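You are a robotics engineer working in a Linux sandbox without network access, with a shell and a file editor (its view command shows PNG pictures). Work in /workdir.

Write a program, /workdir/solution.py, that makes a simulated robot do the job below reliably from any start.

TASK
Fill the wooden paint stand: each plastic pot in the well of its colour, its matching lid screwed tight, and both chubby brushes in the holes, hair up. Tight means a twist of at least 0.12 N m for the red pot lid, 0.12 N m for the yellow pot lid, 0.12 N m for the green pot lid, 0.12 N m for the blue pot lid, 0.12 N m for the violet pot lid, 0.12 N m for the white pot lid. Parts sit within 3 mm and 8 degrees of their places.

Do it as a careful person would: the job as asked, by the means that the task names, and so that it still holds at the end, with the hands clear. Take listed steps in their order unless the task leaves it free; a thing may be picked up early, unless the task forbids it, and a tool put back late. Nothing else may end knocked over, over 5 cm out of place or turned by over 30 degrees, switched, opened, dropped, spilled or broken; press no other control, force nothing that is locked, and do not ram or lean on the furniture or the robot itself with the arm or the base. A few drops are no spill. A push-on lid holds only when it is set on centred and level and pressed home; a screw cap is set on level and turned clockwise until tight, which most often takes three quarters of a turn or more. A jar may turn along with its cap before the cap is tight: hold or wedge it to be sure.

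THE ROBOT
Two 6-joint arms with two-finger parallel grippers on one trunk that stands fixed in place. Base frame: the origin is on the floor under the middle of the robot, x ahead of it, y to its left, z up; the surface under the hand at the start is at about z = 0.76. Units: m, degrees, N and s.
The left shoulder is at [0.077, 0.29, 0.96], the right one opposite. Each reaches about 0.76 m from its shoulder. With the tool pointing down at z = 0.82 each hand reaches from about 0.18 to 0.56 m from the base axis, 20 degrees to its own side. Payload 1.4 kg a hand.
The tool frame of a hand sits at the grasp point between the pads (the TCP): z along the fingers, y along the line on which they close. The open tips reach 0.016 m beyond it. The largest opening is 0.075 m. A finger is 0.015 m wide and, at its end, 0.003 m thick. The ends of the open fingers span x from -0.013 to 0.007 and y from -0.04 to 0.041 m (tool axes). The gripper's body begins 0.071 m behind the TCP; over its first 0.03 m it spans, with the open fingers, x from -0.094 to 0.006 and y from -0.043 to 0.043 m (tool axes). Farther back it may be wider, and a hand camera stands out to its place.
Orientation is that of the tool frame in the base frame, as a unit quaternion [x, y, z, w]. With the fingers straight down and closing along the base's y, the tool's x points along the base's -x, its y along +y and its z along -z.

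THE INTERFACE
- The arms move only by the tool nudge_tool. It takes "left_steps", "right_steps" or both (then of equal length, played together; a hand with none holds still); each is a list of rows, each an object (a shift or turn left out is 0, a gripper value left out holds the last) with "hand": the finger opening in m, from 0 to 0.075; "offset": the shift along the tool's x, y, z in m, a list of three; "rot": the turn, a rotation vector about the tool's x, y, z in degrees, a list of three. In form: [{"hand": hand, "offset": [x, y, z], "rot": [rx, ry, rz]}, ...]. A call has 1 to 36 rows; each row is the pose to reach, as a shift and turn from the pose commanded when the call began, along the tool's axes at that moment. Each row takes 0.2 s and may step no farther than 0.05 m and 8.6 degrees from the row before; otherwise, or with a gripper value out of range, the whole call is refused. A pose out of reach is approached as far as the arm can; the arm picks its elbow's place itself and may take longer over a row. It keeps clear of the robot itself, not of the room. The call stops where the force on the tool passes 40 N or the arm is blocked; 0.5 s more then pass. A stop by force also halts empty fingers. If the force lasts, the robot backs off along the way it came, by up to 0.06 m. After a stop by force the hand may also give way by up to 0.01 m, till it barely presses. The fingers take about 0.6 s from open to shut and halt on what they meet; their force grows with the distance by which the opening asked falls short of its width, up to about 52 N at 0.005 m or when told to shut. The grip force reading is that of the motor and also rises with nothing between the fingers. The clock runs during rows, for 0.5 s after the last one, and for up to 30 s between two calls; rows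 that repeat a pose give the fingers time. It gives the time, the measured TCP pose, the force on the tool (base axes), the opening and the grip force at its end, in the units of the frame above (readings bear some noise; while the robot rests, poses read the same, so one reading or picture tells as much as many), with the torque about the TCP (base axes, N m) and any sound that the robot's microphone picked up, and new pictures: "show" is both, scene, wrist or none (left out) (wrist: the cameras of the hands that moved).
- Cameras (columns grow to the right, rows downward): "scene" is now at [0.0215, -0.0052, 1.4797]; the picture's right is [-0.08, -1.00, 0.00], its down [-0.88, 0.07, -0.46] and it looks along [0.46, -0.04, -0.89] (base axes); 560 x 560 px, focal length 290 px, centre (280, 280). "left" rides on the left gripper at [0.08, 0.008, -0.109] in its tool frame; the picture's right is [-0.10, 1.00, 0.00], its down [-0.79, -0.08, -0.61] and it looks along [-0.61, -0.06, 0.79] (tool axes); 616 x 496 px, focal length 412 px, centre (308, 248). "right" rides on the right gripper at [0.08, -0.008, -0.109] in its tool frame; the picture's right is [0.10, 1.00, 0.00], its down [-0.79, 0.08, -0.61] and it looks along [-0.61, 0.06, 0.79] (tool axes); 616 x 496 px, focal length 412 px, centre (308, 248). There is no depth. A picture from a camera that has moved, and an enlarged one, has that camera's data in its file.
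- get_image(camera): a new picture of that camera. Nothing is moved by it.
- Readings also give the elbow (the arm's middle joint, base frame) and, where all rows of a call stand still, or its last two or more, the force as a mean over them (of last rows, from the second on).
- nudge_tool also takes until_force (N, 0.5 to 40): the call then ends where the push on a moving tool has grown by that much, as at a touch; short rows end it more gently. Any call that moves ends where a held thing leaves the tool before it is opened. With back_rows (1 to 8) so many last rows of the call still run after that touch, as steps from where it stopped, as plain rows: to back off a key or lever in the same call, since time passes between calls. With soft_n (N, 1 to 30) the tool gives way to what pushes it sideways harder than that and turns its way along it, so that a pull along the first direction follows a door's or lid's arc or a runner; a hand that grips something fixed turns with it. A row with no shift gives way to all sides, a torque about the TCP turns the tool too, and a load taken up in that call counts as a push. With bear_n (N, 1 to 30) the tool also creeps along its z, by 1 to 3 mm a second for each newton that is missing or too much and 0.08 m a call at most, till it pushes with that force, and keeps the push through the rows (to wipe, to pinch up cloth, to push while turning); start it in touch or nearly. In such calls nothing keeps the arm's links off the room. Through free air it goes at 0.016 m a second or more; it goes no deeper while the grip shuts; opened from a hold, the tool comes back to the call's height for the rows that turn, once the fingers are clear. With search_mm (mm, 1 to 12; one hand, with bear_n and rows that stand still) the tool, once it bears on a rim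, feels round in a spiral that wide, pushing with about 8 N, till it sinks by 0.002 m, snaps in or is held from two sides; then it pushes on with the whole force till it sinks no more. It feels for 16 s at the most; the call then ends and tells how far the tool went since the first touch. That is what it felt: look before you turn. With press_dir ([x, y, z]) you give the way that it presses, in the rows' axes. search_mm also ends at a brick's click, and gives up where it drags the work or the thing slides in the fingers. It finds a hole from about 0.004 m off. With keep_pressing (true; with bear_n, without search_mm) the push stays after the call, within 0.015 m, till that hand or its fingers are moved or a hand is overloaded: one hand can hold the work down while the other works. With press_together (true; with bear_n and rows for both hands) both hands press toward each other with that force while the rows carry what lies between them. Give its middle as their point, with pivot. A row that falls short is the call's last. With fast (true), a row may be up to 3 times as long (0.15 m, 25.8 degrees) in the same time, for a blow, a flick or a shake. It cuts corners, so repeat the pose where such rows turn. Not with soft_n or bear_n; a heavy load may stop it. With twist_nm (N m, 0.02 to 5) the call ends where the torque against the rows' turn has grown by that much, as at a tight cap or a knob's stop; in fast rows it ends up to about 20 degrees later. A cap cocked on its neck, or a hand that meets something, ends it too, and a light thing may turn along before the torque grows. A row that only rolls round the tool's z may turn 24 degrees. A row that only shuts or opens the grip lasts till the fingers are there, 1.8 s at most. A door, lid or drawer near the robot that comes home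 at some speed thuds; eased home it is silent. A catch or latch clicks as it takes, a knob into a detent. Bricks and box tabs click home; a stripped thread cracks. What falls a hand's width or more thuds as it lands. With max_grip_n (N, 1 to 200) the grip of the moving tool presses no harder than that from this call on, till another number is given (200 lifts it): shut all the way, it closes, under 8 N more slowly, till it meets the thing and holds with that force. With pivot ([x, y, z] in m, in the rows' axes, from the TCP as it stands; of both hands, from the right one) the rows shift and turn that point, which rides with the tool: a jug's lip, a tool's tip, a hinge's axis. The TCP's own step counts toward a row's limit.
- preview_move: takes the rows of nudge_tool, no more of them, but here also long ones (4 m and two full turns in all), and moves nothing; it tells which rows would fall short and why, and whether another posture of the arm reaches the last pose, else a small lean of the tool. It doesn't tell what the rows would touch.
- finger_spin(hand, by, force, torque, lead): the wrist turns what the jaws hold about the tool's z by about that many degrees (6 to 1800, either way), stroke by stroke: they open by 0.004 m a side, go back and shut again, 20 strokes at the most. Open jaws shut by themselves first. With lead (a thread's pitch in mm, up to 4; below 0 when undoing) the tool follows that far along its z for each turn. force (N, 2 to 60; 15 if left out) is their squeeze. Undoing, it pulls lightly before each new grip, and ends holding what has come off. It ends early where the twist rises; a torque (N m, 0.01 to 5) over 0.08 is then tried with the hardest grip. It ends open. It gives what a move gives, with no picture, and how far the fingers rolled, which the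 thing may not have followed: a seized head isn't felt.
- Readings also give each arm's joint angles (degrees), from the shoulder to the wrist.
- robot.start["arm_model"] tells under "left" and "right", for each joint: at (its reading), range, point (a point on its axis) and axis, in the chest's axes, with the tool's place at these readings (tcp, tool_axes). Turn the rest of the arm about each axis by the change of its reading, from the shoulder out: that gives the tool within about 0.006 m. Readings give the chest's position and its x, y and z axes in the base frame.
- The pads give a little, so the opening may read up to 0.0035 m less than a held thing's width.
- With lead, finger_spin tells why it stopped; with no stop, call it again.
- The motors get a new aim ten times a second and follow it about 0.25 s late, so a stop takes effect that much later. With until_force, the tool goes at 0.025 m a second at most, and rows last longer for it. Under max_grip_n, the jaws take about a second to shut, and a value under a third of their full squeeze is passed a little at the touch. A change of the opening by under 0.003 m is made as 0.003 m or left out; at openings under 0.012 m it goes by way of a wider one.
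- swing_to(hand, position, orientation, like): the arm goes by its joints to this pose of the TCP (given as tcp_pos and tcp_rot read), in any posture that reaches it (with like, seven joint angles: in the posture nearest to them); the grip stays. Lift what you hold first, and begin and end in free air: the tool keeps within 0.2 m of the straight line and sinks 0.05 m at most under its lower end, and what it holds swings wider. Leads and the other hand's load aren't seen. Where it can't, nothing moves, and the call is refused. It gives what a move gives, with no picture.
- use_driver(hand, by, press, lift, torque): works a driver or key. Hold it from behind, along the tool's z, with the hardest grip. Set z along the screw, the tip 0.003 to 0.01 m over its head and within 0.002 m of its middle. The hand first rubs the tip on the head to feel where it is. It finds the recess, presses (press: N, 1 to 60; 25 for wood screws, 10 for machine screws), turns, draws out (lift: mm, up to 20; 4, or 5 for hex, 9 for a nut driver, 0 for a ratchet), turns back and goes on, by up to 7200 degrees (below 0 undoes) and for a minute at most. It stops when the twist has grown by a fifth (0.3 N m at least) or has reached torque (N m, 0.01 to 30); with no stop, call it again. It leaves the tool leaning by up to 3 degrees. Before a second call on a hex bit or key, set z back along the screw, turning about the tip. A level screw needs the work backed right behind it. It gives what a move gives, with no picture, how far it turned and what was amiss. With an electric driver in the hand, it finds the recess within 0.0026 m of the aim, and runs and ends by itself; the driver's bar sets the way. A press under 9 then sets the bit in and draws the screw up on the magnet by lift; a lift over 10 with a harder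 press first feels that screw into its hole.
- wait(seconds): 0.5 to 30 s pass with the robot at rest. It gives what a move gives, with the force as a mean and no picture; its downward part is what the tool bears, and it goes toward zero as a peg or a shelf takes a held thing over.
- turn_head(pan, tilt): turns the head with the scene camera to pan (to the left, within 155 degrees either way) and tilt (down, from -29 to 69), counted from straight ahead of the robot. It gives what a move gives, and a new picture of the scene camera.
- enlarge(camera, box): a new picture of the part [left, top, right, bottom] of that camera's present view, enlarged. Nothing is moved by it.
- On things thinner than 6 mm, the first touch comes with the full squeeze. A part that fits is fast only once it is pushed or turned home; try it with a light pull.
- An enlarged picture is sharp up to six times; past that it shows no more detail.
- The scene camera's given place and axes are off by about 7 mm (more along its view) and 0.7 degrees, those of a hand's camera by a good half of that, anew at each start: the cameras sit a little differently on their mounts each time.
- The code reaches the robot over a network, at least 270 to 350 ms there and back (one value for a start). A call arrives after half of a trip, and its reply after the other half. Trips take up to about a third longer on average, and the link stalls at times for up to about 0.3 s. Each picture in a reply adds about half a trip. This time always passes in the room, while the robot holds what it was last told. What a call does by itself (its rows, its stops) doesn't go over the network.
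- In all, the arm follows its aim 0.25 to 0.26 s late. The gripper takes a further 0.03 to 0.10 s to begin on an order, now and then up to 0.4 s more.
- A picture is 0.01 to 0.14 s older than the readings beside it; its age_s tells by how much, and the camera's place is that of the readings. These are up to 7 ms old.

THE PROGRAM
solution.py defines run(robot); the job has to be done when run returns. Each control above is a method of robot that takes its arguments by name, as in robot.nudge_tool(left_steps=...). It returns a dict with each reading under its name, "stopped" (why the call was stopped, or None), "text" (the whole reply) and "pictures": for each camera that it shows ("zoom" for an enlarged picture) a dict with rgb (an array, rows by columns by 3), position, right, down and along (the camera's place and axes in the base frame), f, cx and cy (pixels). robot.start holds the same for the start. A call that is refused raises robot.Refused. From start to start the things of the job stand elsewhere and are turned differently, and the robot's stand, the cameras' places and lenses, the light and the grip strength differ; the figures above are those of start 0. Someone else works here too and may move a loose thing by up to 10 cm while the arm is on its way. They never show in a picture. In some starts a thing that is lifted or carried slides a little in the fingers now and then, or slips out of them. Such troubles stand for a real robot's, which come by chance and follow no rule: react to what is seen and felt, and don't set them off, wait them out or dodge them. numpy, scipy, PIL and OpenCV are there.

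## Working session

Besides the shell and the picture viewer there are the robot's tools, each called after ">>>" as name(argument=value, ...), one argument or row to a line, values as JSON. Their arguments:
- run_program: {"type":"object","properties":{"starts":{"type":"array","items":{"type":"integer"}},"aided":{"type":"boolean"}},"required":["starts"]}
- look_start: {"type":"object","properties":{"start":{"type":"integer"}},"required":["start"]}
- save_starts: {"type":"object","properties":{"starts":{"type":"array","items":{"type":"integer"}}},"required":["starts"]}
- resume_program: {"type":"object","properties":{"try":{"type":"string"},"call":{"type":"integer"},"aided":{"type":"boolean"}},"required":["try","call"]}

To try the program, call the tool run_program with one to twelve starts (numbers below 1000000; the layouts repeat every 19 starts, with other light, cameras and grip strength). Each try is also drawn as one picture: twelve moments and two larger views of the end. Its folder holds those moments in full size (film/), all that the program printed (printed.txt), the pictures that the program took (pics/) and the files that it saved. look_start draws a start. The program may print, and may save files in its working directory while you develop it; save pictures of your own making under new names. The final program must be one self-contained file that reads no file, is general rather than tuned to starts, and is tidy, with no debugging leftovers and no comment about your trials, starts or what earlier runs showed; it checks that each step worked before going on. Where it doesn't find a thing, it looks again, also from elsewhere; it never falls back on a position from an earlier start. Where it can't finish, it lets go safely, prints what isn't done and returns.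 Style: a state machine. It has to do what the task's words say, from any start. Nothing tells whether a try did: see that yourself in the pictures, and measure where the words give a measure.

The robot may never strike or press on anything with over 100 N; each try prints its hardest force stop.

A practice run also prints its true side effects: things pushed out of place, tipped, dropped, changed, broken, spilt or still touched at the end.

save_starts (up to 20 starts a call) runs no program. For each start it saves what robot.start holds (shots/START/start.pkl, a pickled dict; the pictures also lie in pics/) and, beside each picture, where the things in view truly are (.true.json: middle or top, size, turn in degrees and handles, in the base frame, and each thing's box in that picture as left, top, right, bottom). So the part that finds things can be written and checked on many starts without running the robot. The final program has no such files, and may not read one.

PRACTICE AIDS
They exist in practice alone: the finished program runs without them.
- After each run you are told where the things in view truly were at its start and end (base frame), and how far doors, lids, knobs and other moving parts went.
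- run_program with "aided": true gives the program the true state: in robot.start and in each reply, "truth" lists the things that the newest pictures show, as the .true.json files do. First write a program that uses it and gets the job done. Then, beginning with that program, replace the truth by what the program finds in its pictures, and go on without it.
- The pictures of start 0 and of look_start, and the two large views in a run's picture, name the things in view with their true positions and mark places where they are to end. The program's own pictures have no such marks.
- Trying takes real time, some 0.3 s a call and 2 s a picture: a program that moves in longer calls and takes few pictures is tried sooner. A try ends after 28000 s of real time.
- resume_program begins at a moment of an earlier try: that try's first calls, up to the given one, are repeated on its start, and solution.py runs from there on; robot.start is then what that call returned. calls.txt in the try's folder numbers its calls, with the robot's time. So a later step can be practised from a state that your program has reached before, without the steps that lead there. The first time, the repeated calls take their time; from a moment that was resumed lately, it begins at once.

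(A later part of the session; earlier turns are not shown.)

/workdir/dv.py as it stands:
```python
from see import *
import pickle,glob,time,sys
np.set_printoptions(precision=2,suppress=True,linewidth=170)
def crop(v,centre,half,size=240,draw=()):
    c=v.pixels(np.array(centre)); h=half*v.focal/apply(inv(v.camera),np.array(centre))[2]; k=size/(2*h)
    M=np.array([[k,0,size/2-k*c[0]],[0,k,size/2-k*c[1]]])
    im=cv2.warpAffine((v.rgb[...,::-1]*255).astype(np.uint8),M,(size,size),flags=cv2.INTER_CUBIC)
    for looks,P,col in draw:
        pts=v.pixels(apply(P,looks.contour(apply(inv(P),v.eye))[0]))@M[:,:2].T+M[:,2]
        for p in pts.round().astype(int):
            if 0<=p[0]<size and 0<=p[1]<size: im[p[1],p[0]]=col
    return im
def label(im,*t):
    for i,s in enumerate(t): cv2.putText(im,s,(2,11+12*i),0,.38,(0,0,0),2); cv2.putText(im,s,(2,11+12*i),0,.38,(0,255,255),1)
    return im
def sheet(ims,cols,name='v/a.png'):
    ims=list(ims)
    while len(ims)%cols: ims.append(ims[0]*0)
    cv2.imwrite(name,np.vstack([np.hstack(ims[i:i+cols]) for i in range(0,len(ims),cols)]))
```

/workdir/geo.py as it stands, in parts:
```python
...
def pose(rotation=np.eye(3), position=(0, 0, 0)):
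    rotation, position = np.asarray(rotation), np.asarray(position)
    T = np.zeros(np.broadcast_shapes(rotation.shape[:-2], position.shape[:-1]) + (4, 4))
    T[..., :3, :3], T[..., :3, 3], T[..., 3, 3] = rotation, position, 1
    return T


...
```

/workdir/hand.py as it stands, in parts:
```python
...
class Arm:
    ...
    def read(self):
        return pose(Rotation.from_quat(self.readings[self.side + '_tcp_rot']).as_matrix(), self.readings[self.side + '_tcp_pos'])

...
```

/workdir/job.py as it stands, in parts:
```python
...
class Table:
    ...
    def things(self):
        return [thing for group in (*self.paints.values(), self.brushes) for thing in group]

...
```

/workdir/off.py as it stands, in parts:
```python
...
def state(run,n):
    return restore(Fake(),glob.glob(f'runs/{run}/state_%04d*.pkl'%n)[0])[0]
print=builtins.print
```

>>> run_program(
  starts=[124,125,126,127,128,129,130,131,132,133,134,135],
  aided=true,
)

```text
start 124: the program ran to its end; ended at 3235 s after 1609 calls; force stops 0; side effects: none; picture: runs/053_start124/film.png
truly, at the start (base frame, m): red paint pot middle [0.553, 0.326, 0.778], turned -86.0 degrees; yellow paint pot middle [0.348, 0.342, 0.787], turned -112.0 degrees; green paint pot middle [0.393, 0.421, 0.787], turned 130.0 degrees; blue paint pot middle [0.465, 0.332, 0.787], turned -55.0 degrees; violet paint pot middle [0.492, 0.266, 0.787], turned -6.0 degrees; white paint pot middle [0.455, 0.447, 0.783], turned -110.0 degrees; chubby paintbrush middle [0.428, 0.18, 0.784], turned -91.0 degrees; chubby paintbrush middle [0.43, -0.183, 0.784], turned -82.0 degrees; red pot lid middle [0.349, -0.239, 0.774], turned 65.0 degrees; yellow pot lid middle [0.528, -0.393, 0.774],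 turned 40.0 degrees; green pot lid middle [0.49, -0.315, 0.774], turned -82.0 degrees; blue pot lid middle [0.374, -0.327, 0.774], turned -91.0 degrees; violet pot lid middle [0.497, -0.259, 0.774], turned -162.0 degrees; white pot lid middle [0.364, -0.395, 0.773], turned 48.0 degrees; lid board middle [0.445, -0.293, 0.771], turned -82.0 degrees; paint pot board middle [0.431, 0.293, 0.771], turned -91.0 degrees
truly, at the end (base frame, m): red paint pot middle [0.51, 0.086, 0.794], turned -143.0 degrees; yellow paint pot middle [0.439, 0.087, 0.794], turned -174.0 degrees; green paint pot middle [0.511, 0.022, 0.794], turned 160.0 degrees; blue paint pot middle [0.439, 0.022, 0.794], turned -20.0 degrees; violet paint pot middle [0.51, -0.043, 0.794], turned 50.0 degrees; white paint pot middle [0.438, -0.043, 0.794], turned -141.0 degrees; chubby paintbrush middle [0.505, -0.1, 0.845], turned -94.0 degrees; chubby paintbrush middle [0.435, -0.1, 0.845], turned 139.0 degrees; red pot lid middle [0.51, 0.086, 0.809], turned -158.0 degrees; yellow pot lid middle [0.439, 0.087, 0.809], turned -112.0 degrees; green pot lid middle [0.511, 0.022, 0.809], turned -113.0 degrees; blue pot lid middle [0.439, 0.022, 0.809], turned -146.0 degrees; violet pot lid middle [0.51, -0.043, 0.809], turned 145.0 degrees; white pot lid middle [0.438, -0.043, 0.809], turned -37.0 degrees
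truly, parts that move: spare paint drawer slides from 0 (shut) to 320 (open) mm: 0 at the start, 0 to 0 on the way, 0 at the end; pen drawer slides from 0 (shut) to 320 (open) mm: 0 at the start, 0 to 0 on the way, 0 at the end
trouble: the stand is not where it was
trouble: the stand is not where it was
trouble: the right arm fell short
END #1609 t=3233 real=1946 done 8 troubles 3

start 125: the program ran to its end; ended at 2820 s after 1581 calls; force stops 0; side effects: none; picture: runs/053_start125/film.png
truly, at the start (base frame, m): red paint pot middle [0.43, 0.5, 0.787], turned 111.0 degrees; yellow paint pot middle [0.333, 0.472, 0.787], turned 168.0 degrees; green paint pot middle [0.251, 0.334, 0.787], turned -138.0 degrees; blue paint pot middle [0.354, 0.328, 0.787], turned -69.0 degrees; violet paint pot middle [0.27, 0.484, 0.787], turned -163.0 degrees; white paint pot middle [0.277, 0.398, 0.787], turned -73.0 degrees; chubby paintbrush middle [0.333, 0.259, 0.784], turned -95.0 degrees; chubby paintbrush middle [0.316, -0.163, 0.784], turned -85.0 degrees; red pot lid middle [0.297, -0.29, 0.774], turned -108.0 degrees; yellow pot lid middle [0.413, -0.396, 0.774], turned -67.0 degrees; green pot lid middle [0.326, -0.365, 0.774], turned -3.0 degrees; blue pot lid middle [0.349, -0.217, 0.774], turned 108.0 degrees; violet pot lid middle [0.414, -0.214, 0.773], turned -17.0 degrees; white pot lid middle [0.241, -0.386, 0.773], turned -3.0 degrees; paint pot board middle [0.343, 0.372, 0.771], turned -95.0 degrees; paint stand middle [0.365, 0.05, 0.774], turned -90.0 degrees
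truly, at the end (base frame, m): red paint pot middle [0.411, 0.137, 0.794], turned 118.0 degrees; yellow paint pot middle [0.34, 0.137, 0.794], turned 149.0 degrees; green paint pot middle [0.41, 0.073, 0.794], turned -30.0 degrees; blue paint pot middle [0.338, 0.072, 0.794], turned -40.0 degrees; chubby paintbrush middle [0.405, -0.05, 0.845], turned -118.0 degrees; chubby paintbrush middle [0.335, -0.05, 0.845], turned 2.0 degrees; red pot lid middle [0.411, 0.137, 0.809], turned -160.0 degrees; yellow pot lid middle [0.34, 0.137, 0.809], turned -118.0 degrees; green pot lid middle [0.41, 0.073, 0.809], turned 134.0 degrees; blue pot lid middle [0.338, 0.072, 0.809], turned 36.0 degrees; violet pot lid middle [0.41, 0.008, 0.809], turned -56.0 degrees; white pot lid middle [0.339, 0.008, 0.809], turned -113.0 degrees; paint pot board middle [0.343, 0.372, 0.771], turned -95.0 degrees; lid board middle [0.326, -0.273, 0.771], turned -85.0 degrees; sponge middle [0.53, -0.51, 0.776]
END #1581 t=2818 real=1724 done 8 troubles 0

start 126: the program ran to its end; ended at 2881 s after 1552 calls; force stops 0; side effects: none; picture: runs/053_start126/film.png
truly, at the start (base frame, m): red paint pot middle [0.361, 0.485, 0.787], turned -75.0 degrees; yellow paint pot middle [0.346, 0.311, 0.787], turned -25.0 degrees; green paint pot middle [0.411, 0.292, 0.787], turned 95.0 degrees; blue paint pot middle [0.541, 0.34, 0.783], turned -12.0 degrees; violet paint pot middle [0.33, 0.406, 0.783], turned -19.0 degrees; white paint pot middle [0.51, 0.424, 0.787], turned 50.0 degrees; chubby paintbrush middle [0.435, 0.237, 0.784], turned -90.0 degrees; chubby paintbrush middle [0.428, -0.137, 0.784], turned -91.0 degrees; red pot lid middle [0.527, -0.186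, 0.771], turned -14.0 degrees; yellow pot lid middle [0.333, -0.234, 0.773], turned 61.0 degrees; green pot lid middle [0.453, -0.32, 0.774], turned -135.0 degrees; blue pot lid middle [0.37, -0.392, 0.772], turned -170.0 degrees; violet pot lid middle [0.426, -0.202, 0.774], turned 149.0 degrees; white pot lid middle [0.357, -0.328, 0.774], turned 85.0 degrees; paint pot board middle [0.435, 0.35, 0.771], turned -90.0 degrees; lid board middle [0.426, -0.248, 0.771], turned -91.0 degrees
truly, at the end (base frame, m): chubby paintbrush middle [0.505, -0.05, 0.845], turned -106.0 degrees; chubby paintbrush middle [0.435, -0.05, 0.845], turned -31.0 degrees; red pot lid middle [0.511, 0.137, 0.809], turned -44.0 degrees; yellow pot lid middle [0.439, 0.136, 0.809], turned -35.0 degrees; green pot lid middle [0.511, 0.072, 0.809], turned 60.0 degrees; blue pot lid middle [0.439, 0.072, 0.809], turned -164.0 degrees; violet pot lid middle [0.511, 0.007, 0.809], turned 3.0 degrees; white pot lid middle [0.439, 0.008, 0.809], turned -5.0 degrees; paint pot board middle [0.435, 0.35, 0.771], turned -90.0 degrees
truly, parts that move: spare paint drawer slides from 0 (shut) to 320 (open) mm: 0 at the start, 0 to 0 on the way, 0 at the end; pen drawer slides from 0 (shut) to 320 (open) mm: 0 at the start, 0 to 0 on the way, 0 at the end
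trouble: the yellow jar is not seen where it should be
END #1552 t=2879 real=1708 done 8 troubles 1

start 127: the program ran to its end; ended at 3133 s after 1867 calls; force stops 0; side effects: none; picture: runs/053_start127/film.png
truly, at the start (base frame, m): red paint pot middle [0.496, 0.281, 0.787], turned 68.0 degrees; yellow paint pot middle [0.379, 0.307, 0.787], turned -141.0 degrees; green paint pot middle [0.455, 0.149, 0.787], turned 150.0 degrees; blue paint pot middle [0.517, 0.15, 0.787], turned 52.0 degrees; violet paint pot middle [0.376, 0.233, 0.787], turned -103.0 degrees; white paint pot middle [0.373, 0.177, 0.787], turned 104.0 degrees; chubby paintbrush middle [0.443, 0.096, 0.784], turned -90.0 degrees; chubby paintbrush middle [0.425, -0.282, 0.784], turned -87.0 degrees; red pot lid middle [0.363, -0.346, 0.774], turned 172.0 degrees; yellow pot lid middle [0.452, -0.512, 0.774], turned 118.0 degrees; green pot lid middle [0.336, -0.486, 0.771], turned 145.0 degrees; blue pot lid middle [0.472, -0.426, 0.774], turned -7.0 degrees; white pot lid middle [0.413, -0.443, 0.774], turned 82.0 degrees; paint stand middle [0.465, -0.1, 0.774], turned -90.0 degrees; lid board middle [0.432, -0.393, 0.771], turned -87.0 degrees; wide flat paintbrush middle [0.613, -0.219, 0.794], turned 64.0 degrees
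truly, at the end (base frame, m): chubby paintbrush middle [0.435, -0.2, 0.845], turned -114.0 degrees; chubby paintbrush middle [0.505, -0.2, 0.845], turned -28.0 degrees; red pot lid middle [0.511, -0.013, 0.809], turned -42.0 degrees; yellow pot lid middle [0.44, -0.013, 0.809], turned 154.0 degrees; green pot lid middle [0.511, -0.078, 0.809], turned -162.0 degrees; blue pot lid middle [0.44, -0.077, 0.809], turned 44.0 degrees; violet pot lid middle [0.51, -0.143, 0.809], turned -120.0 degrees; white pot lid middle [0.439, -0.144, 0.809], turned -126.0 degrees; lid board middle [0.432, -0.392, 0.771], turned -86.0 degrees
truly, parts that move: spare paint drawer slides from 0 (shut) to 320 (open) mm: 0 at the start, 0 to 0 on the way, 0 at the end; pen drawer slides from 0 (shut) to 320 (open) mm: 0 at the start, 0 to 0 on the way, 0 at the end
trouble: the left hand, 0 mm open, does not hold the yellow jar
trouble: the blue pot does not stand
END #1867 t=3131 real=1925 done 8 troubles 2

start 128: the program ran to its end; ended at 2770 s after 1448 calls; force stops 0; side effects: none; picture: runs/053_start128/film.png
truly, at the start (base frame, m): red paint pot middle [0.392, 0.192, 0.787], turned -98.0 degrees; yellow paint pot middle [0.339, 0.375, 0.787], turned -11.0 degrees; green paint pot middle [0.336, 0.212, 0.787], turned -107.0 degrees; blue paint pot middle [0.449, 0.188, 0.787], turned -152.0 degrees; violet paint pot middle [0.311, 0.297, 0.787], turned -25.0 degrees; white paint pot middle [0.473, 0.354, 0.787], turned -159.0 degrees; chubby paintbrush middle [0.366, 0.139, 0.784], turned -100.0 degrees; chubby paintbrush middle [0.379, -0.238, 0.784], turned -86.0 degrees; red pot lid middle [0.341, -0.305, 0.774], turned -86.0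 degrees; yellow pot lid middle [0.409, -0.439, 0.774], turned -173.0 degrees; green pot lid middle [0.461, -0.299, 0.774], turned 102.0 degrees; blue pot lid middle [0.346, -0.379, 0.774], turned -86.0 degrees; violet pot lid middle [0.479, -0.483, 0.771], turned 134.0 degrees; white pot lid middle [0.326, -0.484, 0.774], turned 37.0 degrees; lid board middle [0.386, -0.349, 0.771], turned -86.0 degrees; paint stand middle [0.415, -0.05, 0.774], turned -90.0 degrees
truly, at the end (base frame, m): chubby paintbrush middle [0.455, -0.15, 0.845], turned -97.0 degrees; chubby paintbrush middle [0.385, -0.15, 0.845], turned -20.0 degrees; red pot lid middle [0.46, 0.037, 0.809], turned 79.0 degrees; yellow pot lid middle [0.389, 0.036, 0.809], turned 30.0 degrees; green pot lid middle [0.46, -0.028, 0.809], turned -84.0 degrees; blue pot lid middle [0.389, -0.029, 0.809], turned 108.0 degrees; violet pot lid middle [0.461, -0.093, 0.809], turned -21.0 degrees; white pot lid middle [0.388, -0.093, 0.809], turned -48.0 degrees; lid board middle [0.385, -0.35, 0.771], turned -87.0 degrees
trouble: the left arm stopped in row 8 (left hand): the held thing left the tool; the commanded pose is now th
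END #1448 t=2768 real=1660 done 8 troubles 1

start 129: the program ran to its end; ended at 2699 s after 1414 calls; force stops 0; side effects: none; picture: runs/053_start129/film.png
truly, at the start (base frame, m): red paint pot middle [0.506, 0.349, 0.778], turned -94.0 degrees; yellow paint pot middle [0.309, 0.389, 0.787], turned -21.0 degrees; green paint pot middle [0.3, 0.192, 0.787], turned 53.0 degrees; blue paint pot middle [0.318, 0.266, 0.787], turned -29.0 degrees; violet paint pot middle [0.393, 0.286, 0.787], turned 160.0 degrees; white paint pot middle [0.41, 0.402, 0.784], turned -133.0 degrees; chubby paintbrush middle [0.385, 0.137, 0.784], turned -90.0 degrees; chubby paintbrush middle [0.39, -0.229, 0.784], turned -87.0 degrees; red pot lid middle [0.358, -0.314, 0.774], turned 9.0 degrees; yellow pot lid middle [0.472, -0.444, 0.774], turned 174.0 degrees; green pot lid middle [0.471, -0.379, 0.774], turned 106.0 degrees; blue pot lid middle [0.315, -0.384, 0.774], turned 156.0 degrees; violet pot lid middle [0.297, -0.284, 0.772], turned 109.0 degrees; white pot lid middle [0.363, -0.466, 0.774], turned 86.0 degrees; paint stand middle [0.415, -0.05, 0.774], turned -90.0 degrees; paint pot board middle [0.385, 0.25, 0.771], turned -90.0 degrees
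truly, at the end (base frame, m): chubby paintbrush middle [0.455, -0.15, 0.845], turned -99.0 degrees; chubby paintbrush middle [0.384, -0.15, 0.845], turned -30.0 degrees; red pot lid middle [0.46, 0.037, 0.809], turned -114.0 degrees; yellow pot lid middle [0.389, 0.037, 0.809], turned 58.0 degrees; green pot lid middle [0.46, -0.027, 0.809], turned 132.0 degrees; blue pot lid middle [0.389, -0.029, 0.809], turned 93.0 degrees; violet pot lid middle [0.461, -0.094, 0.809], turned -92.0 degrees; white pot lid middle [0.389, -0.092, 0.809], turned 165.0 degrees; lid board middle [0.396, -0.34, 0.771], turned -87.0 degrees
END #1414 t=2697 real=1608 done 8 troubles 0

start 130: the program ran to its end; ended at 2866 s after 1455 calls; force stops 0; side effects: none; picture: runs/053_start130/film.png
truly, at the start (base frame, m): red paint pot middle [0.359, 0.461, 0.783], turned -101.0 degrees; yellow paint pot middle [0.409, 0.54, 0.783], turned -72.0 degrees; green paint pot middle [0.502, 0.398, 0.787], turned -147.0 degrees; blue paint pot middle [0.533, 0.338, 0.787], turned -166.0 degrees; violet paint pot middle [0.342, 0.384, 0.778], turned -96.0 degrees; white paint pot middle [0.474, 0.524, 0.787], turned -175.0 degrees; chubby paintbrush middle [0.462, 0.273, 0.784], turned -90.0 degrees; chubby paintbrush middle [0.44, -0.128, 0.784], turned -90.0 degrees; red pot lid middle [0.387, -0.184, 0.774], turned -128.0 degrees; yellow pot lid middle [0.532, -0.33, 0.773], turned 49.0 degrees; green pot lid middle [0.386, -0.248, 0.774], turned -95.0 degrees; blue pot lid middle [0.339, -0.343, 0.771], turned -56.0 degrees; violet pot lid middle [0.493, -0.259, 0.774], turned -141.0 degrees; white pot lid middle [0.359, -0.086, 0.771], turned 92.0 degrees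; paint pot board middle [0.463, 0.386, 0.771], turned -90.0 degrees; paint stand middle [0.465, 0.1, 0.774], turned -90.0 degrees
truly, at the end (base frame, m): blue paint pot middle [0.439, 0.122, 0.794], turned -157.0 degrees; violet paint pot middle [0.51, 0.057, 0.794], turned -82.0 degrees; white paint pot middle [0.438, 0.056, 0.794], turned -145.0 degrees; chubby paintbrush middle [0.505, 0.0, 0.845], turned -89.0 degrees; chubby paintbrush middle [0.435, 0.0, 0.845], turned -21.0 degrees; red pot lid middle [0.51, 0.188, 0.809], turned 106.0 degrees; yellow pot lid middle [0.439, 0.187, 0.809], turned 43.0 degrees; green pot lid middle [0.509, 0.122, 0.809], turned -72.0 degrees; blue pot lid middle [0.439, 0.122, 0.809], turned -108.0 degrees; violet pot lid middle [0.51, 0.057, 0.809], turned 52.0 degrees; white pot lid middle [0.438, 0.056, 0.809], turned 27.0 degrees; paint pot board middle [0.463, 0.386, 0.771], turned -90.0 degrees
truly, parts that move: pen drawer slides from 0 (shut) to 320 (open) mm: 0 at the start, 0 to 0 on the way, 0 at the end; spare paint drawer slides from 0 (shut) to 320 (open) mm: 0 at the start, 0 to 0 on the way, 0 at the end
END #1455 t=2864 real=1704 done 8 troubles 0

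start 131: the program ran to its end; ended at 3181 s after 1864 calls; force stops 0; side effects: none; picture: runs/053_start131/film.png
truly, at the start (base frame, m): red paint pot middle [0.45, 0.269, 0.787], turned -104.0 degrees; yellow paint pot middle [0.35, 0.405, 0.787], turned -43.0 degrees; green paint pot middle [0.356, 0.266, 0.787], turned -86.0 degrees; blue paint pot middle [0.433, 0.447, 0.787], turned -113.0 degrees; violet paint pot middle [0.281, 0.315, 0.783], turned -23.0 degrees; white paint pot middle [0.35, 0.341, 0.787], turned 49.0 degrees; chubby paintbrush middle [0.41, 0.209, 0.784], turned -79.0 degrees; chubby paintbrush middle [0.384, -0.192, 0.784], turned -90.0 degrees; red pot lid middle [0.342, -0.257, 0.774], turned -90.0 degrees; yellow pot lid middle [0.297, -0.437, 0.771], turned -157.0 degrees; green pot lid middle [0.481, -0.27, 0.772], turned 60.0 degrees; blue pot lid middle [0.342, -0.331, 0.774], turned -90.0 degrees; violet pot lid middle [0.404, -0.243, 0.774], turned -137.0 degrees; white pot lid middle [0.41, -0.328, 0.774], turned 31.0 degrees; paint stand middle [0.415, 0.0, 0.774], turned -90.0 degrees; paint pot board middle [0.388, 0.32, 0.771], turned -79.0 degrees
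truly, at the end (base frame, m): chubby paintbrush middle [0.455, -0.1, 0.845], turned -118.0 degrees; chubby paintbrush middle [0.385, -0.099, 0.845], turned -16.0 degrees; red pot lid middle [0.461, 0.087, 0.809], turned 104.0 degrees; yellow pot lid middle [0.39, 0.087, 0.809], turned 158.0 degrees; green pot lid middle [0.46, 0.023, 0.809], turned 41.0 degrees; blue pot lid middle [0.389, 0.023, 0.809], turned -105.0 degrees; violet pot lid middle [0.46, -0.044, 0.809], turned 93.0 degrees; white pot lid middle [0.389, -0.044, 0.809], turned -60.0 degrees; paint pot board middle [0.388, 0.32, 0.771], turned -79.0 degrees; lid board middle [0.383, -0.304, 0.771], turned -90.0 degrees
trouble: the left hand, 0 mm open, does not hold the red jar
END #1864 t=3179 real=1917 done 8 troubles 1

start 132: the program ran to its end; ended at 3123 s after 1497 calls; force stops 0; side effects: none; picture: runs/053_start132/film.png
truly, at the start (base frame, m): red paint pot middle [0.587, 0.187, 0.779], turned 91.0 degrees; yellow paint pot middle [0.421, 0.398, 0.784], turned -72.0 degrees; green paint pot middle [0.436, 0.225, 0.787], turned -67.0 degrees; blue paint pot middle [0.557, 0.27, 0.787], turned -127.0 degrees; violet paint pot middle [0.426, 0.316, 0.787], turned 91.0 degrees; white paint pot middle [0.531, 0.396, 0.783], turned -68.0 degrees; chubby paintbrush middle [0.462, 0.131, 0.784], turned -92.0 degrees; chubby paintbrush middle [0.46, -0.225, 0.784], turned -92.0 degrees; red pot lid middle [0.479, -0.359, 0.774], turned -145.0 degrees; yellow pot lid middle [0.472, -0.435, 0.774], turned -37.0 degrees; green pot lid middle [0.554, -0.435, 0.771], turned -117.0 degrees; blue pot lid middle [0.553, -0.343, 0.772], turned -14.0 degrees; violet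 pot lid middle [0.386, -0.419, 0.774], turned 160.0 degrees; white pot lid middle [0.392, -0.481, 0.772], turned 169.0 degrees; lid board middle [0.457, -0.335, 0.771], turned -92.0 degrees; paint stand middle [0.515, -0.05, 0.774], turned -90.0 degrees
truly, at the end (base frame, m): blue paint pot middle [0.489, -0.027, 0.794], turned -97.0 degrees; violet paint pot middle [0.56, -0.092, 0.794], turned 121.0 degrees; white paint pot middle [0.489, -0.093, 0.794], turned -92.0 degrees; chubby paintbrush middle [0.556, -0.15, 0.845], turned -40.0 degrees; chubby paintbrush middle [0.486, -0.15, 0.845], turned -20.0 degrees; red pot lid middle [0.56, 0.038, 0.809], turned 144.0 degrees; yellow pot lid middle [0.49, 0.037, 0.809], turned -80.0 degrees; green pot lid middle [0.56, -0.028, 0.809], turned -128.0 degrees; blue pot lid middle [0.489, -0.027, 0.809], turned -30.0 degrees; violet pot lid middle [0.56, -0.092, 0.809], turned 100.0 degrees; white pot lid middle [0.489, -0.093, 0.809], turned 112.0 degrees
truly, parts that move: spare paint drawer slides from 0 (shut) to 320 (open) mm: 0 at the start, 0 to 0 on the way, 0 at the end; pen drawer slides from 0 (shut) to 320 (open) mm: 0 at the start, 0 to 0 on the way, 0 at the end
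END #1497 t=3120 real=1849 done 8 troubles 0

start 133: the program ran to its end; ended at 2836 s after 1639 calls; force stops 0; side effects: lid white is still touched; picture: runs/053_start133/film.png
truly, at the start (base frame, m): red paint pot middle [0.444, 0.357, 0.787], turned 78.0 degrees; yellow paint pot middle [0.299, 0.411, 0.778], turned -172.0 degrees; green paint pot middle [0.281, 0.196, 0.783], turned -61.0 degrees; blue paint pot middle [0.451, 0.202, 0.787], turned 30.0 degrees; violet paint pot middle [0.378, 0.202, 0.787], turned 129.0 degrees; white paint pot middle [0.381, 0.393, 0.783], turned 105.0 degrees; chubby paintbrush middle [0.386, 0.127, 0.784], turned -90.0 degrees; chubby paintbrush middle [0.383, -0.238, 0.784], turned -89.0 degrees; red pot lid middle [0.472, -0.318, 0.774], turned -3.0 degrees; yellow pot lid middle [0.413, -0.477, 0.774], turned -79.0 degrees; green pot lid middle [0.392, -0.396, 0.774], turned -107.0 degrees; blue pot lid middle [0.414, -0.3, 0.774], turned -133.0 degrees; violet pot lid middle [0.482, -0.417, 0.772], turned 2.0 degrees; white pot lid middle [0.295, -0.483, 0.771], turned 77.0 degrees; paint stand middle [0.415, -0.05, 0.774], turned -90.0 degrees; lid board middle [0.384, -0.349, 0.771], turned -89.0 degrees
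truly, at the end (base frame, m): green paint pot middle [0.461, -0.028, 0.794], turned -54.0 degrees; blue paint pot middle [0.389, -0.028, 0.794], turned -91.0 degrees; white paint pot middle [0.284, 0.014, 0.779], turned -57.0 degrees; chubby paintbrush middle [0.386, 0.127, 0.784], turned -90.0 degrees; chubby paintbrush middle [0.383, -0.239, 0.784], turned -89.0 degrees; red pot lid middle [0.46, 0.037, 0.809], turned 153.0 degrees; green pot lid middle [0.461, -0.028, 0.809], turned -175.0 degrees; blue pot lid middle [0.389, -0.028, 0.809], turned -16.0 degrees; violet pot lid middle [0.46, -0.092, 0.809], turned -45.0 degrees; white pot lid middle [0.284, 0.013, 0.798], turned 94.0 degrees; paint stand middle [0.415, -0.05, 0.774], turned -90.0 degrees; paint pot board middle [0.385, 0.24, 0.771], turned -90.0 degrees; bottle cap middle [0.57, 0.15, 0.766], turned -90.0 degrees; wide flat paintbrush middle [0.563, -0.169, 0.794], turned 64.0 degrees; violet paint jar middle [0.605, -0.067, 0.779], turned -98.0 degrees; mixing cup middle [0.582, -0.136, 0.775], turned -91.0 degrees
truly, parts that move: spare paint drawer slides from 0 (shut) to 320 (open) mm: 0 at the start, 0 to 0 on the way, 0 at the end
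trouble: something holds the right hand back
trouble: something holds the right hand back
trouble: something holds the right hand back
trouble: something holds the right hand back
trouble: something holds the right hand back
END #1639 t=2836 real=1821 done 5 troubles 10

start 134: the program ran to its end; ended at 2616 s after 1289 calls; force stops 0; side effects: none; picture: runs/053_start134/film.png
truly, at the start (base frame, m): red paint pot middle [0.36, 0.275, 0.787], turned 21.0 degrees; yellow paint pot middle [0.338, 0.183, 0.783], turned -33.0 degrees; green paint pot middle [0.533, 0.249, 0.787], turned 147.0 degrees; blue paint pot middle [0.505, 0.116, 0.787], turned 62.0 degrees; violet paint pot middle [0.462, 0.182, 0.787], turned 8.0 degrees; white paint pot middle [0.445, 0.273, 0.787], turned -117.0 degrees; chubby paintbrush middle [0.441, 0.07, 0.784], turned -91.0 degrees; chubby paintbrush middle [0.435, -0.289, 0.784], turned -90.0 degrees; red pot lid middle [0.413, -0.392, 0.774], turned -15.0 degrees; yellow pot lid middle [0.347, -0.545, 0.771], turned 37.0 degrees; green pot lid middle [0.333, -0.46, 0.771], turned 138.0 degrees; blue pot lid middle [0.499, -0.35, 0.774], turned 95.0 degrees; violet pot lid middle [0.338, -0.395, 0.772], turned -104.0 degrees; white pot lid middle [0.398, -0.485, 0.774], turned -69.0 degrees; lid board middle [0.435, -0.4, 0.771], turned -90.0 degrees; paint stand middle [0.465, -0.1, 0.774], turned -90.0 degrees
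truly, at the end (base frame, m): red paint pot middle [0.511, -0.013, 0.794], turned 34.0 degrees; green paint pot middle [0.51, -0.079, 0.794], turned -65.0 degrees; violet paint pot middle [0.51, -0.144, 0.794], turned 180.0 degrees; chubby paintbrush middle [0.505, -0.201, 0.845], turned -70.0 degrees; chubby paintbrush middle [0.435, -0.201, 0.845], turned -79.0 degrees; red pot lid middle [0.511, -0.013, 0.809], turned -92.0 degrees; yellow pot lid middle [0.44, -0.013, 0.809], turned 159.0 degrees; green pot lid middle [0.51, -0.079, 0.809], turned -127.0 degrees; blue pot lid middle [0.439, -0.077, 0.809], turned 13.0 degrees; violet pot lid middle [0.51, -0.144, 0.809], turned -32.0 degrees; white pot lid middle [0.439, -0.143, 0.809], turned -132.0 degrees; lid board middle [0.435, -0.401, 0.771], turned -90.0 degrees
truly, parts that move: spare paint drawer slides from 0 (shut) to 320 (open) mm: 0 at the start, 0 to 0 on the way, 0 at the end; pen drawer slides from 0 (shut) to 320 (open) mm: 0 at the start, 0 to 0 on the way, 0 at the end
END #1289 t=2614 real=1504 done 8 troubles 0

start 135: the program ran to its end; ended at 2922 s after 1563 calls; force stops 0; side effects: none; picture: runs/053_start135/film.png
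truly, at the start (base frame, m): red paint pot middle [0.461, 0.356, 0.787], turned 59.0 degrees; yellow paint pot middle [0.359, 0.438, 0.787], turned 10.0 degrees; green paint pot middle [0.318, 0.256, 0.787], turned -175.0 degrees; blue paint pot middle [0.476, 0.289, 0.787], turned 36.0 degrees; violet paint pot middle [0.345, 0.381, 0.787], turned -25.0 degrees; white paint pot middle [0.473, 0.43, 0.787], turned -160.0 degrees; chubby paintbrush middle [0.397, 0.192, 0.784], turned -94.0 degrees; chubby paintbrush middle [0.407, -0.176, 0.784], turned -93.0 degrees; red pot lid middle [0.318, -0.223, 0.774], turned 175.0 degrees; yellow pot lid middle [0.475, -0.428, 0.772], turned 179.0 degrees; green pot lid middle [0.405, -0.241, 0.774], turned -7.0 degrees; blue pot lid middle [0.432, -0.318, 0.774], turned 113.0 degrees; violet pot lid middle [0.464, -0.257, 0.774], turned 92.0 degrees; white pot lid middle [0.34, -0.403, 0.774], turned 37.0 degrees; lid board middle [0.402, -0.287, 0.771], turned -93.0 degrees; paint pot board middle [0.405, 0.305, 0.771], turned -94.0 degrees
truly, at the end (base frame, m): chubby paintbrush middle [0.455, -0.1, 0.845], turned -155.0 degrees; chubby paintbrush middle [0.385, -0.1, 0.845], turned -45.0 degrees; red pot lid middle [0.461, 0.087, 0.809], turned 98.0 degrees; yellow pot lid middle [0.389, 0.086, 0.809], turned -124.0 degrees; green pot lid middle [0.46, 0.022, 0.809], turned 147.0 degrees; blue pot lid middle [0.389, 0.023, 0.809], turned -62.0 degrees; violet pot lid middle [0.46, -0.043, 0.809], turned -29.0 degrees; white pot lid middle [0.39, -0.043, 0.809], turned -59.0 degrees
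trouble: the violet pot is not seen where it should be
END #1563 t=2920 real=1817 done 8 troubles 1
```

```bash
cd /workdir; awk '/stage_pot white/{f=1} f' runs/053_start133/log.txt | cut -c1-230 | head -120
```

```text
#1487 stage_pot white t=2459 real=1574
  #1491 rest white pot 1  [378.1 391.3 785.9] m0.90 err [-2.3  1.4  2.9] tilt 21/20
  #1491 take left white pot False
  #1496 rest white pot 1  [376.8 392.3 785.2] m0.92 err [-3.6  2.4  2.2] tilt 21/20
  #1499 rest white pot 2  [376.4 391.7 786.8] m0.91 err [-4.   1.9  3.8] tilt 19/20
  #1506 take left white pot grip [-0.7  0.   4.7] lean 0/0.0 w 34.2
  #1509 held left white pot 1  moved [-1.1  0.   0.8] 1.3 deg m0.90 err [-2.9  0.1  2.5] tilt 19/20
  #1513 held left white pot 1  moved [-0. -0.  0.] 0.0 deg m0.90 err [-1.3 -0.5 -0.4] tilt 0/1
  #1519 down left [279.3 -43.9 779. ]
#1519 set_lid white t=2524 real=1603
  #1526 rest white lid 1  [ 295.  -492.5  774.7] m0.93 err [ 0.6 -6.3  3.7] tilt 22/18
  #1529 rest white lid 2  [ 295.4 -492.5  775. ] m0.93 err [ 1.  -6.3  4. ] tilt 15/18
  #1536 take right white lid grip [-0.8 -0.  12.6] lean 0/0.0 w 35.8
  #1539 held right white lid 1  moved [-1.5  0.1  0.5] 0.0 deg m0.93 err [ 0.9 -5.8  2.6] tilt 15/16
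  #1543 held right white lid 1  moved [ 0.4 -0.  -0.8] 2.6 deg m0.75 err [-2.2 -2.   0. ] tilt 2/1
  #1547 held right white lid 2  moved [ 0.4 -0.2 -0.4] 0.7 deg m0.79 err [-2.1 -1.8 -0.4] tilt 1/1
  #1549 held right white lid 1  moved [ 0.5  0.  -0.9] 4.6 deg m0.75 err [-2.1 -2.2  0.5] tilt 4/1
  #1551 rest white pot 1  [278.7 -45.  780.3] m0.93 err [-1.7 -0.9  1.3] tilt 0/0
  #1562 INSERT right white lid False [-1.  -2.6 21.4] tilt 0.7 grip [-1.4 -0.1 11.7] lean -4/-0.1 w 35.8 lands 6 beside [0. 0.]
  #1565 held right white lid 1  moved [ 0.1  0.2 -0.4] 0.5 deg m0.77 err [-1.8 -2.5  1.5] tilt 1/4
  #1565 held right white lid 1  moved [ 0.1  0.2 -0.4] 0.5 deg m0.77 err [-1.8 -2.5  1.5] tilt 1/4
  #1567 rest white pot 1  [268.5 -33.  785.2] m0.54 err [ -9.9   9.2 -37.8] tilt 28/4
trouble: the white pot does not stand
#1567 recover white t=2620 real=1651
#1567 survey white t=2620 real=1651
  INSPECT red jar 0.69 [-1.7  0.4 -0.1] tilt 3.3
  INSPECT green jar 0.69 [-1.2  0.3 -0.1] tilt 3.5
  INSPECT violet jar 0.72 [-1.7  1.  -0.1] tilt 3.3
  INSPECT yellow jar 0.63 [-2.6  0.4 -0.1] tilt 3.8
  INSPECT blue jar 0.75 [-2.5  0.4 -0.1] tilt 4.3
  lost []
#1572 stage_pot white t=2629 real=1664
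#1572 put_aside white t=2629 real=1664
  #1576 GLIDE right worst [-0.3  1.  17.2] of [ 8.9 17.3]
trouble: something holds the right hand back
#1576 recover white t=2646 real=1672
#1576 survey white t=2646 real=1672
  INSPECT red jar 0.69 [-1.7  0.4 -0.1] tilt 3.3
  INSPECT green jar 0.69 [-1.2  0.3 -0.1] tilt 3.5
  INSPECT violet jar 0.73 [-1.7  1.1 -0.1] tilt 3.6
  INSPECT yellow jar 0.63 [-2.6  0.5 -0.1] tilt 3.8
  INSPECT blue jar 0.75 [-2.5  0.4 -0.2] tilt 4.3
  lost []
#1581 stage_pot white t=2656 real=1685
#1581 put_aside white t=2656 real=1685
  #1585 GLIDE right worst [-0.9  0.8 16.9] of [ 8.8 16.9]
trouble: something holds the right hand back
#1585 recover white t=2674 real=1694
#1585 survey white t=2674 real=1694
  INSPECT red jar 0.69 [-1.7  0.5 -0.1] tilt 3.3
  INSPECT green jar 0.69 [-1.2  0.6 -0.1] tilt 3.5
  INSPECT violet jar 0.72 [-1.7  1.1 -0.1] tilt 3.3
  INSPECT yellow jar 0.63 [-2.6  0.4 -0.1] tilt 3.9
  INSPECT blue jar 0.75 [-2.5  0.4 -0.2] tilt 4.3
  lost []
#1590 stage_pot white t=2684 real=1709
#1590 put_aside white t=2684 real=1709
  #1594 GLIDE right worst [ 0.7  1.3 16.6] of [ 8.9 16.7]
trouble: something holds the right hand back
#1594 recover white t=2702 real=1717
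#1594 survey white t=2702 real=1717
  INSPECT red jar 0.69 [-1.7  0.4 -0.1] tilt 3.3
  INSPECT green jar 0.69 [-1.3  0.4 -0.1] tilt 3.6
  INSPECT violet jar 0.72 [-1.7  1.  -0.1] tilt 3.6
  INSPECT yellow jar 0.63 [-2.6  0.5 -0.1] tilt 3.8
  INSPECT blue jar 0.75 [-2.5  0.4 -0.1] tilt 4.2
  lost []
#1599 stage_pot white t=2712 real=1729
#1599 put_aside white t=2712 real=1729
  #1603 GLIDE right worst [-0.4  1.1 16.6] of [ 8.6 16.6]
trouble: something holds the right hand back
#1603 recover white t=2728 real=1738
#1603 survey white t=2728 real=1738
  INSPECT red jar 0.68 [-1.7  0.4 -0.1] tilt 3.3
  INSPECT green jar 0.69 [-1.2  0.5 -0.1] tilt 3.4
  INSPECT violet jar 0.73 [-1.7  1.  -0.1] tilt 3.5
  INSPECT yellow jar 0.63 [-2.6  0.5 -0.1] tilt 3.7
  INSPECT blue jar 0.74 [-2.5  0.4 -0.1] tilt 4.1
  lost []
#1608 stage_pot white t=2738 real=1750
#1608 put_aside white t=2738 real=1750
  #1612 GLIDE right worst [-0.3  1.6 16.6] of [ 8.3 16.7]
trouble: something holds the right hand back
#1612 recover white t=2755 real=1759
#1612 survey white t=2755 real=1759
  INSPECT red jar 0.69 [-1.7  0.4 -0.1] tilt 3.2
  INSPECT green jar 0.69 [-1.2  0.4 -0.1] tilt 3.5
  INSPECT violet jar 0.73 [-1.7  1.1 -0.1] tilt 3.3
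  INSPECT yellow jar 0.63 [-2.5  0.6 -0.1] tilt 3.5
  INSPECT blue jar 0.74 [-2.5  0.4 -0.1] tilt 4.3
  lost []
#1617 put_aside chubby brush t=2765 real=1772
  #1621 GLIDE right worst [ 0.2  2.4 16.3] of [ 8.6 16.5]
trouble: something holds the right hand back
#1621 recover chubby brush t=2782 real=1780
#1621 survey chubby brush t=2782 real=1780
  INSPECT red jar 0.69 [-1.8  0.3 -0.1] tilt 3.3
  INSPECT green jar 0.69 [-1.2  0.5 -0.1] tilt 3.5
  INSPECT violet jar 0.71 [-1.7  1.  -0.2] tilt 3.6
  INSPECT yellow jar 0.63 [-2.5  0.5 -0.1] tilt 3.7
  INSPECT blue jar 0.75 [-2.5  0.5 -0.2] tilt 4.4
  lost []
#1626 put_aside chubby brush t=2792 real=1792
  #1630 GLIDE right worst [-0.2  1.  16.1] of [ 8.7 16.2]
trouble: something holds the right hand back
#1630 recover chubby brush t=2809 real=1800
#1630 survey chubby brush t=2809 real=1800
  INSPECT red jar 0.69 [-1.7  0.4 -0.1] tilt 3.4
  INSPECT green jar 0.69 [-1.3  0.6 -0.1] tilt 3.6
  INSPECT violet jar 0.72 [-1.7  1.1 -0.1] tilt 3.5
  INSPECT yellow jar 0.63 [-2.6  0.6 -0.1] tilt 3.8
  INSPECT blue jar 0.74 [-2.5  0.5 -0.2] tilt 4.3
  lost []
#1635 put_aside chubby brush t=2819 real=1813
  #1639 GLIDE right worst [-0.2  1.4 16.4] of [ 8.7 16.5]
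trouble: something holds the right hand back
#1639 recover chubby brush t=2836 real=1821
not done: white
not done: chubby brush
not done: chubby brush
```

View /workdir/runs/053_start133/film.png

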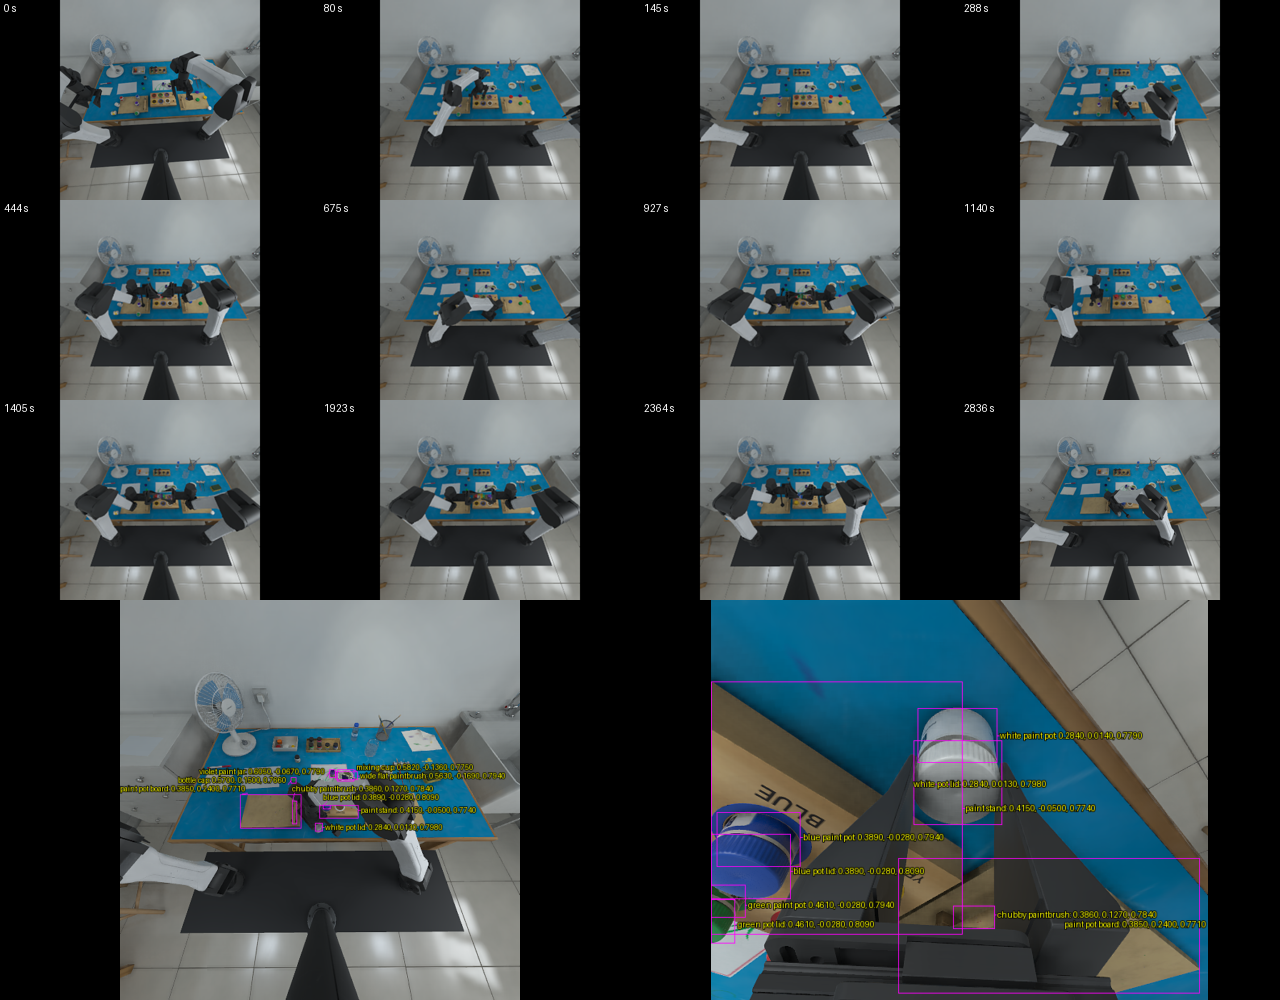

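```bash
cd /workdir; cat off.py; ls runs/053_start133/state_15*; python3 - <<'E'
exec(open('off.py').read())
J=state('053_start133',1572)
for t in J.table.things(): print(t, None if t.pose is None else (t.pose[:3,3]*1e3, t.pose[:3,2]))
E
python3 rv.py 053_start133 1551 1565 1567 1570; sed -n 1555,1570p runs/053_start133/calls.txt | cut -c1-200
```

```text
# offline restore of a logged state
import sys,glob,types,re
src=open('solution.py').read(); exec(src)
class Fake:
    Refused=RuntimeError; start={}
def state(run,n):
    return restore(Fake(),glob.glob(f'runs/{run}/state_%04d*.pkl'%n)[0])[0]
print=builtins.print
runs/053_start133/state_1519_set_lid.pkl
runs/053_start133/state_1567_recover.pkl
runs/053_start133/state_1567_survey.pkl
runs/053_start133/state_1572_put_aside.pkl
runs/053_start133/state_1572_stage_pot.pkl
runs/053_start133/state_1576_recover.pkl
runs/053_start133/state_1576_survey.pkl
runs/053_start133/state_1581_put_aside.pkl
runs/053_start133/state_1581_stage_pot.pkl
runs/053_start133/state_1585_recover.pkl
runs/053_start133/state_1585_survey.pkl
runs/053_start133/state_1590_put_aside.pkl
runs/053_start133/state_1590_stage_pot.pkl
runs/053_start133/state_1594_recover.pkl
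runs/053_start133/state_1594_survey.pkl
runs/053_start133/state_1599_put_aside.pkl
runs/053_start133/state_1599_stage_pot.pkl
red jar (array([458.9,  34.1, 794. ]), array([0., 0., 1.]))
green jar (array([459.3, -30.9, 794. ]), array([0., 0., 1.]))
violet jar (array([459.6, -95.9, 794. ]), array([0., 0., 1.]))
yellow jar (array([387.9,  33.7, 794. ]), array([0., 0., 1.]))
blue jar (array([388.3, -31.3, 794. ]), array([0., 0., 1.]))
white pot (array([ 598.2, -345.6,  781.7]), array([ 0.2, -0.9, -0.3]))
white lid (array([277.5, -45.5, 843.6]), array([-0.,  0.,  1.]))
chubby brush (array([381. , 122.7, 787.6]), array([ 1.,  0., -0.]))
chubby brush (array([ 381.7, -241.6,  785.1]), array([ 1.,  0., -0.]))
1555 2601.6 s nudge_tool
1556 2602.8 s nudge_tool
1557 2604.3 s nudge_tool
1558 2605.6 s nudge_tool
1559 2606.9 s nudge_tool
1560 2608.7 s nudge_tool
1561 2611.3 s nudge_tool
1562 2613.8 s nudge_tool
1563 2615.8 s nudge_tool
1564 2617.2 s wait
1565 2617.6 s enlarge
1566 2619.5 s wait
1567 2619.8 s enlarge
1568 2626.1 s nudge_tool
1569 2629.1 s nudge_tool
1570 2629.5 s enlarge
```

View /workdir/v/a.png

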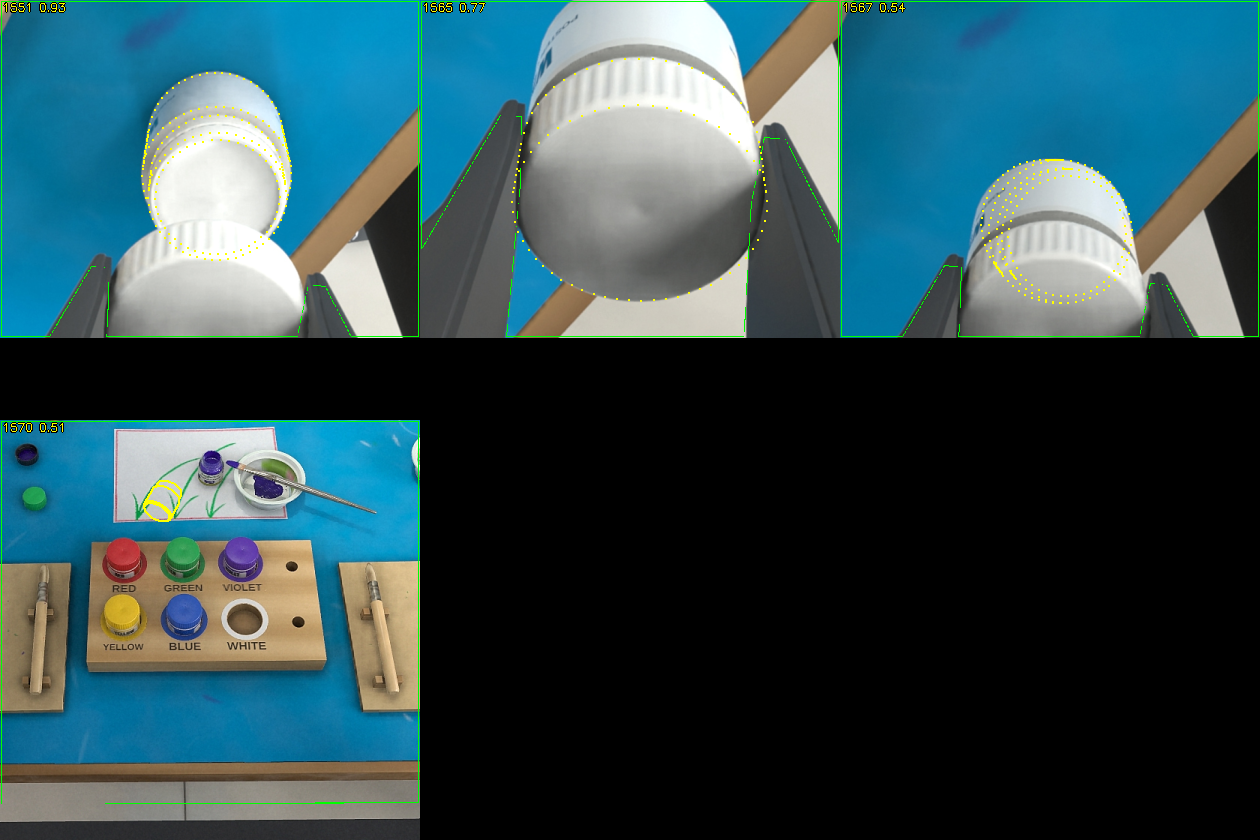

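```bash
cd /workdir; cat rv.py; cat t32.py; ls runs | tail -60 | tr '\n' ' '; df -h . | tail -1
```

```text
# rv.py RUN n n n ... : show logged views with the last fit drawn
from dv import *
def load(run,want=lambda n:True):
    V={}
    for n,(cam,f,c,op,im,fits) in pickle.load(open(f'runs/{run}'+'/views.pkl','rb')).items():
        if not want(n): continue
        v=View(dict(rgb=cv2.imdecode(im,1)[...,::-1],f=f,cx=c[0]+.5,cy=c[1]+.5),cam); v.open=(cv2.imdecode(op,0)>0).astype(np.float32); v.fits=fits; V[n]=v
    for c in pickle.load(open(f'runs/{run}'+'/cases.pkl','rb')):
        for n in c[1]:
            if c[5][0] is not None and n in V: V[n].fits.append((c[3][:2],c[5][0],c[5][1]))
    return V
def show(v,fits=None,w=420,text=''):
    im=(v.rgb[...,::-1]*255).astype(np.uint8).copy(); k=w/im.shape[1]; im=cv2.resize(im,None,fx=k,fy=k,interpolation=cv2.INTER_AREA)
    op=cv2.resize(v.open,im.shape[1::-1]); im[(op>0.05)&(op<.95)]=(0,255,0)
    for of,P,s in (v.fits[-1:] if fits is None else fits):
        looks=StandLooks() if of=='stand' else looks_of(Thing(*of,None))
        for p in ((v.pixels(apply(P,looks.contour(apply(inv(P),v.eye))[0]))+.5)*k-.5).round().astype(int):
            if 0<=p[0]<im.shape[1] and 0<=p[1]<im.shape[0]: im[p[1]:p[1]+2,p[0]:p[0]+2]=(0,255,255)
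        text+=' %.2f'%s
    out=np.zeros((int(w*496/616)+1,w,3),np.uint8) if v.rgb.shape[0]!=v.rgb.shape[1] else np.zeros((w,w,3),np.uint8); out[:im.shape[0]]=im[:out.shape[0]]
    return label(out,text)
if __name__=='__main__':
    rs=[tuple(map(int,(a+'-'+a).split('-')[:2])) for a in sys.argv[2:]]
    V=load(sys.argv[1],lambda n:any(lo<=n<=hi for lo,hi in rs)); ns=[]
    for a in sys.argv[2:]:
        lo,hi=map(int,(a+'-'+a).split('-')[:2]); ns+=[n for n in V if lo<=n<=hi]
    w=420 if len(ns)<=9 else 320
    ims=[show(V[n],w=w,text=str(n)) for n in ns]; h=max(i.shape[0] for i in ims)
    sheet([np.pad(i,((0,h-i.shape[0]),(0,0),(0,0))) for i in ims],min(len(ims),3 if len(ns)<=9 else 4))
from rv import *
import sys
ims=[]
for a in sys.argv[1:]:
    run,ns=a.split(':'); ns=[int(x) for x in ns.split(',')]
    V=load(run,lambda n:n in ns)
    for n in ns:
        if n in V: ims.append(show(V[n],w=460,text=run[-7:]+' '+str(n)))
h=max(i.shape[0] for i in ims)
sheet([np.pad(i,((0,h-i.shape[0]),(0,0),(0,0))) for i in ims],3)
037_start6 037_start8 037_start9 041_start6 042_start6 043_start6 044_start6 045_start1 046_start1 047_start1 048_start12 048_start13 048_start14 048_start15 048_start17 048_start18 048_start2 048_start3 048_start5 048_start7 048_start8 048_start9 049_start100 049_start101 049_start102 049_start103 049_start104 049_start105 049_start106 049_start107 049_start108 049_start109 049_start110 049_start111 050_start110 051_start112 051_start113 051_start114 051_start115 051_start116 051_start117 051_start118 051_start119 051_start120 051_start121 051_start122 051_start123 052_start118 053_start124 053_start125 053_start126 053_start127 053_start128 053_start129 053_start130 053_start131 053_start132 053_start133 053_start134 053_start135 /dev/vda        252G   25G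   58G  30% /
```

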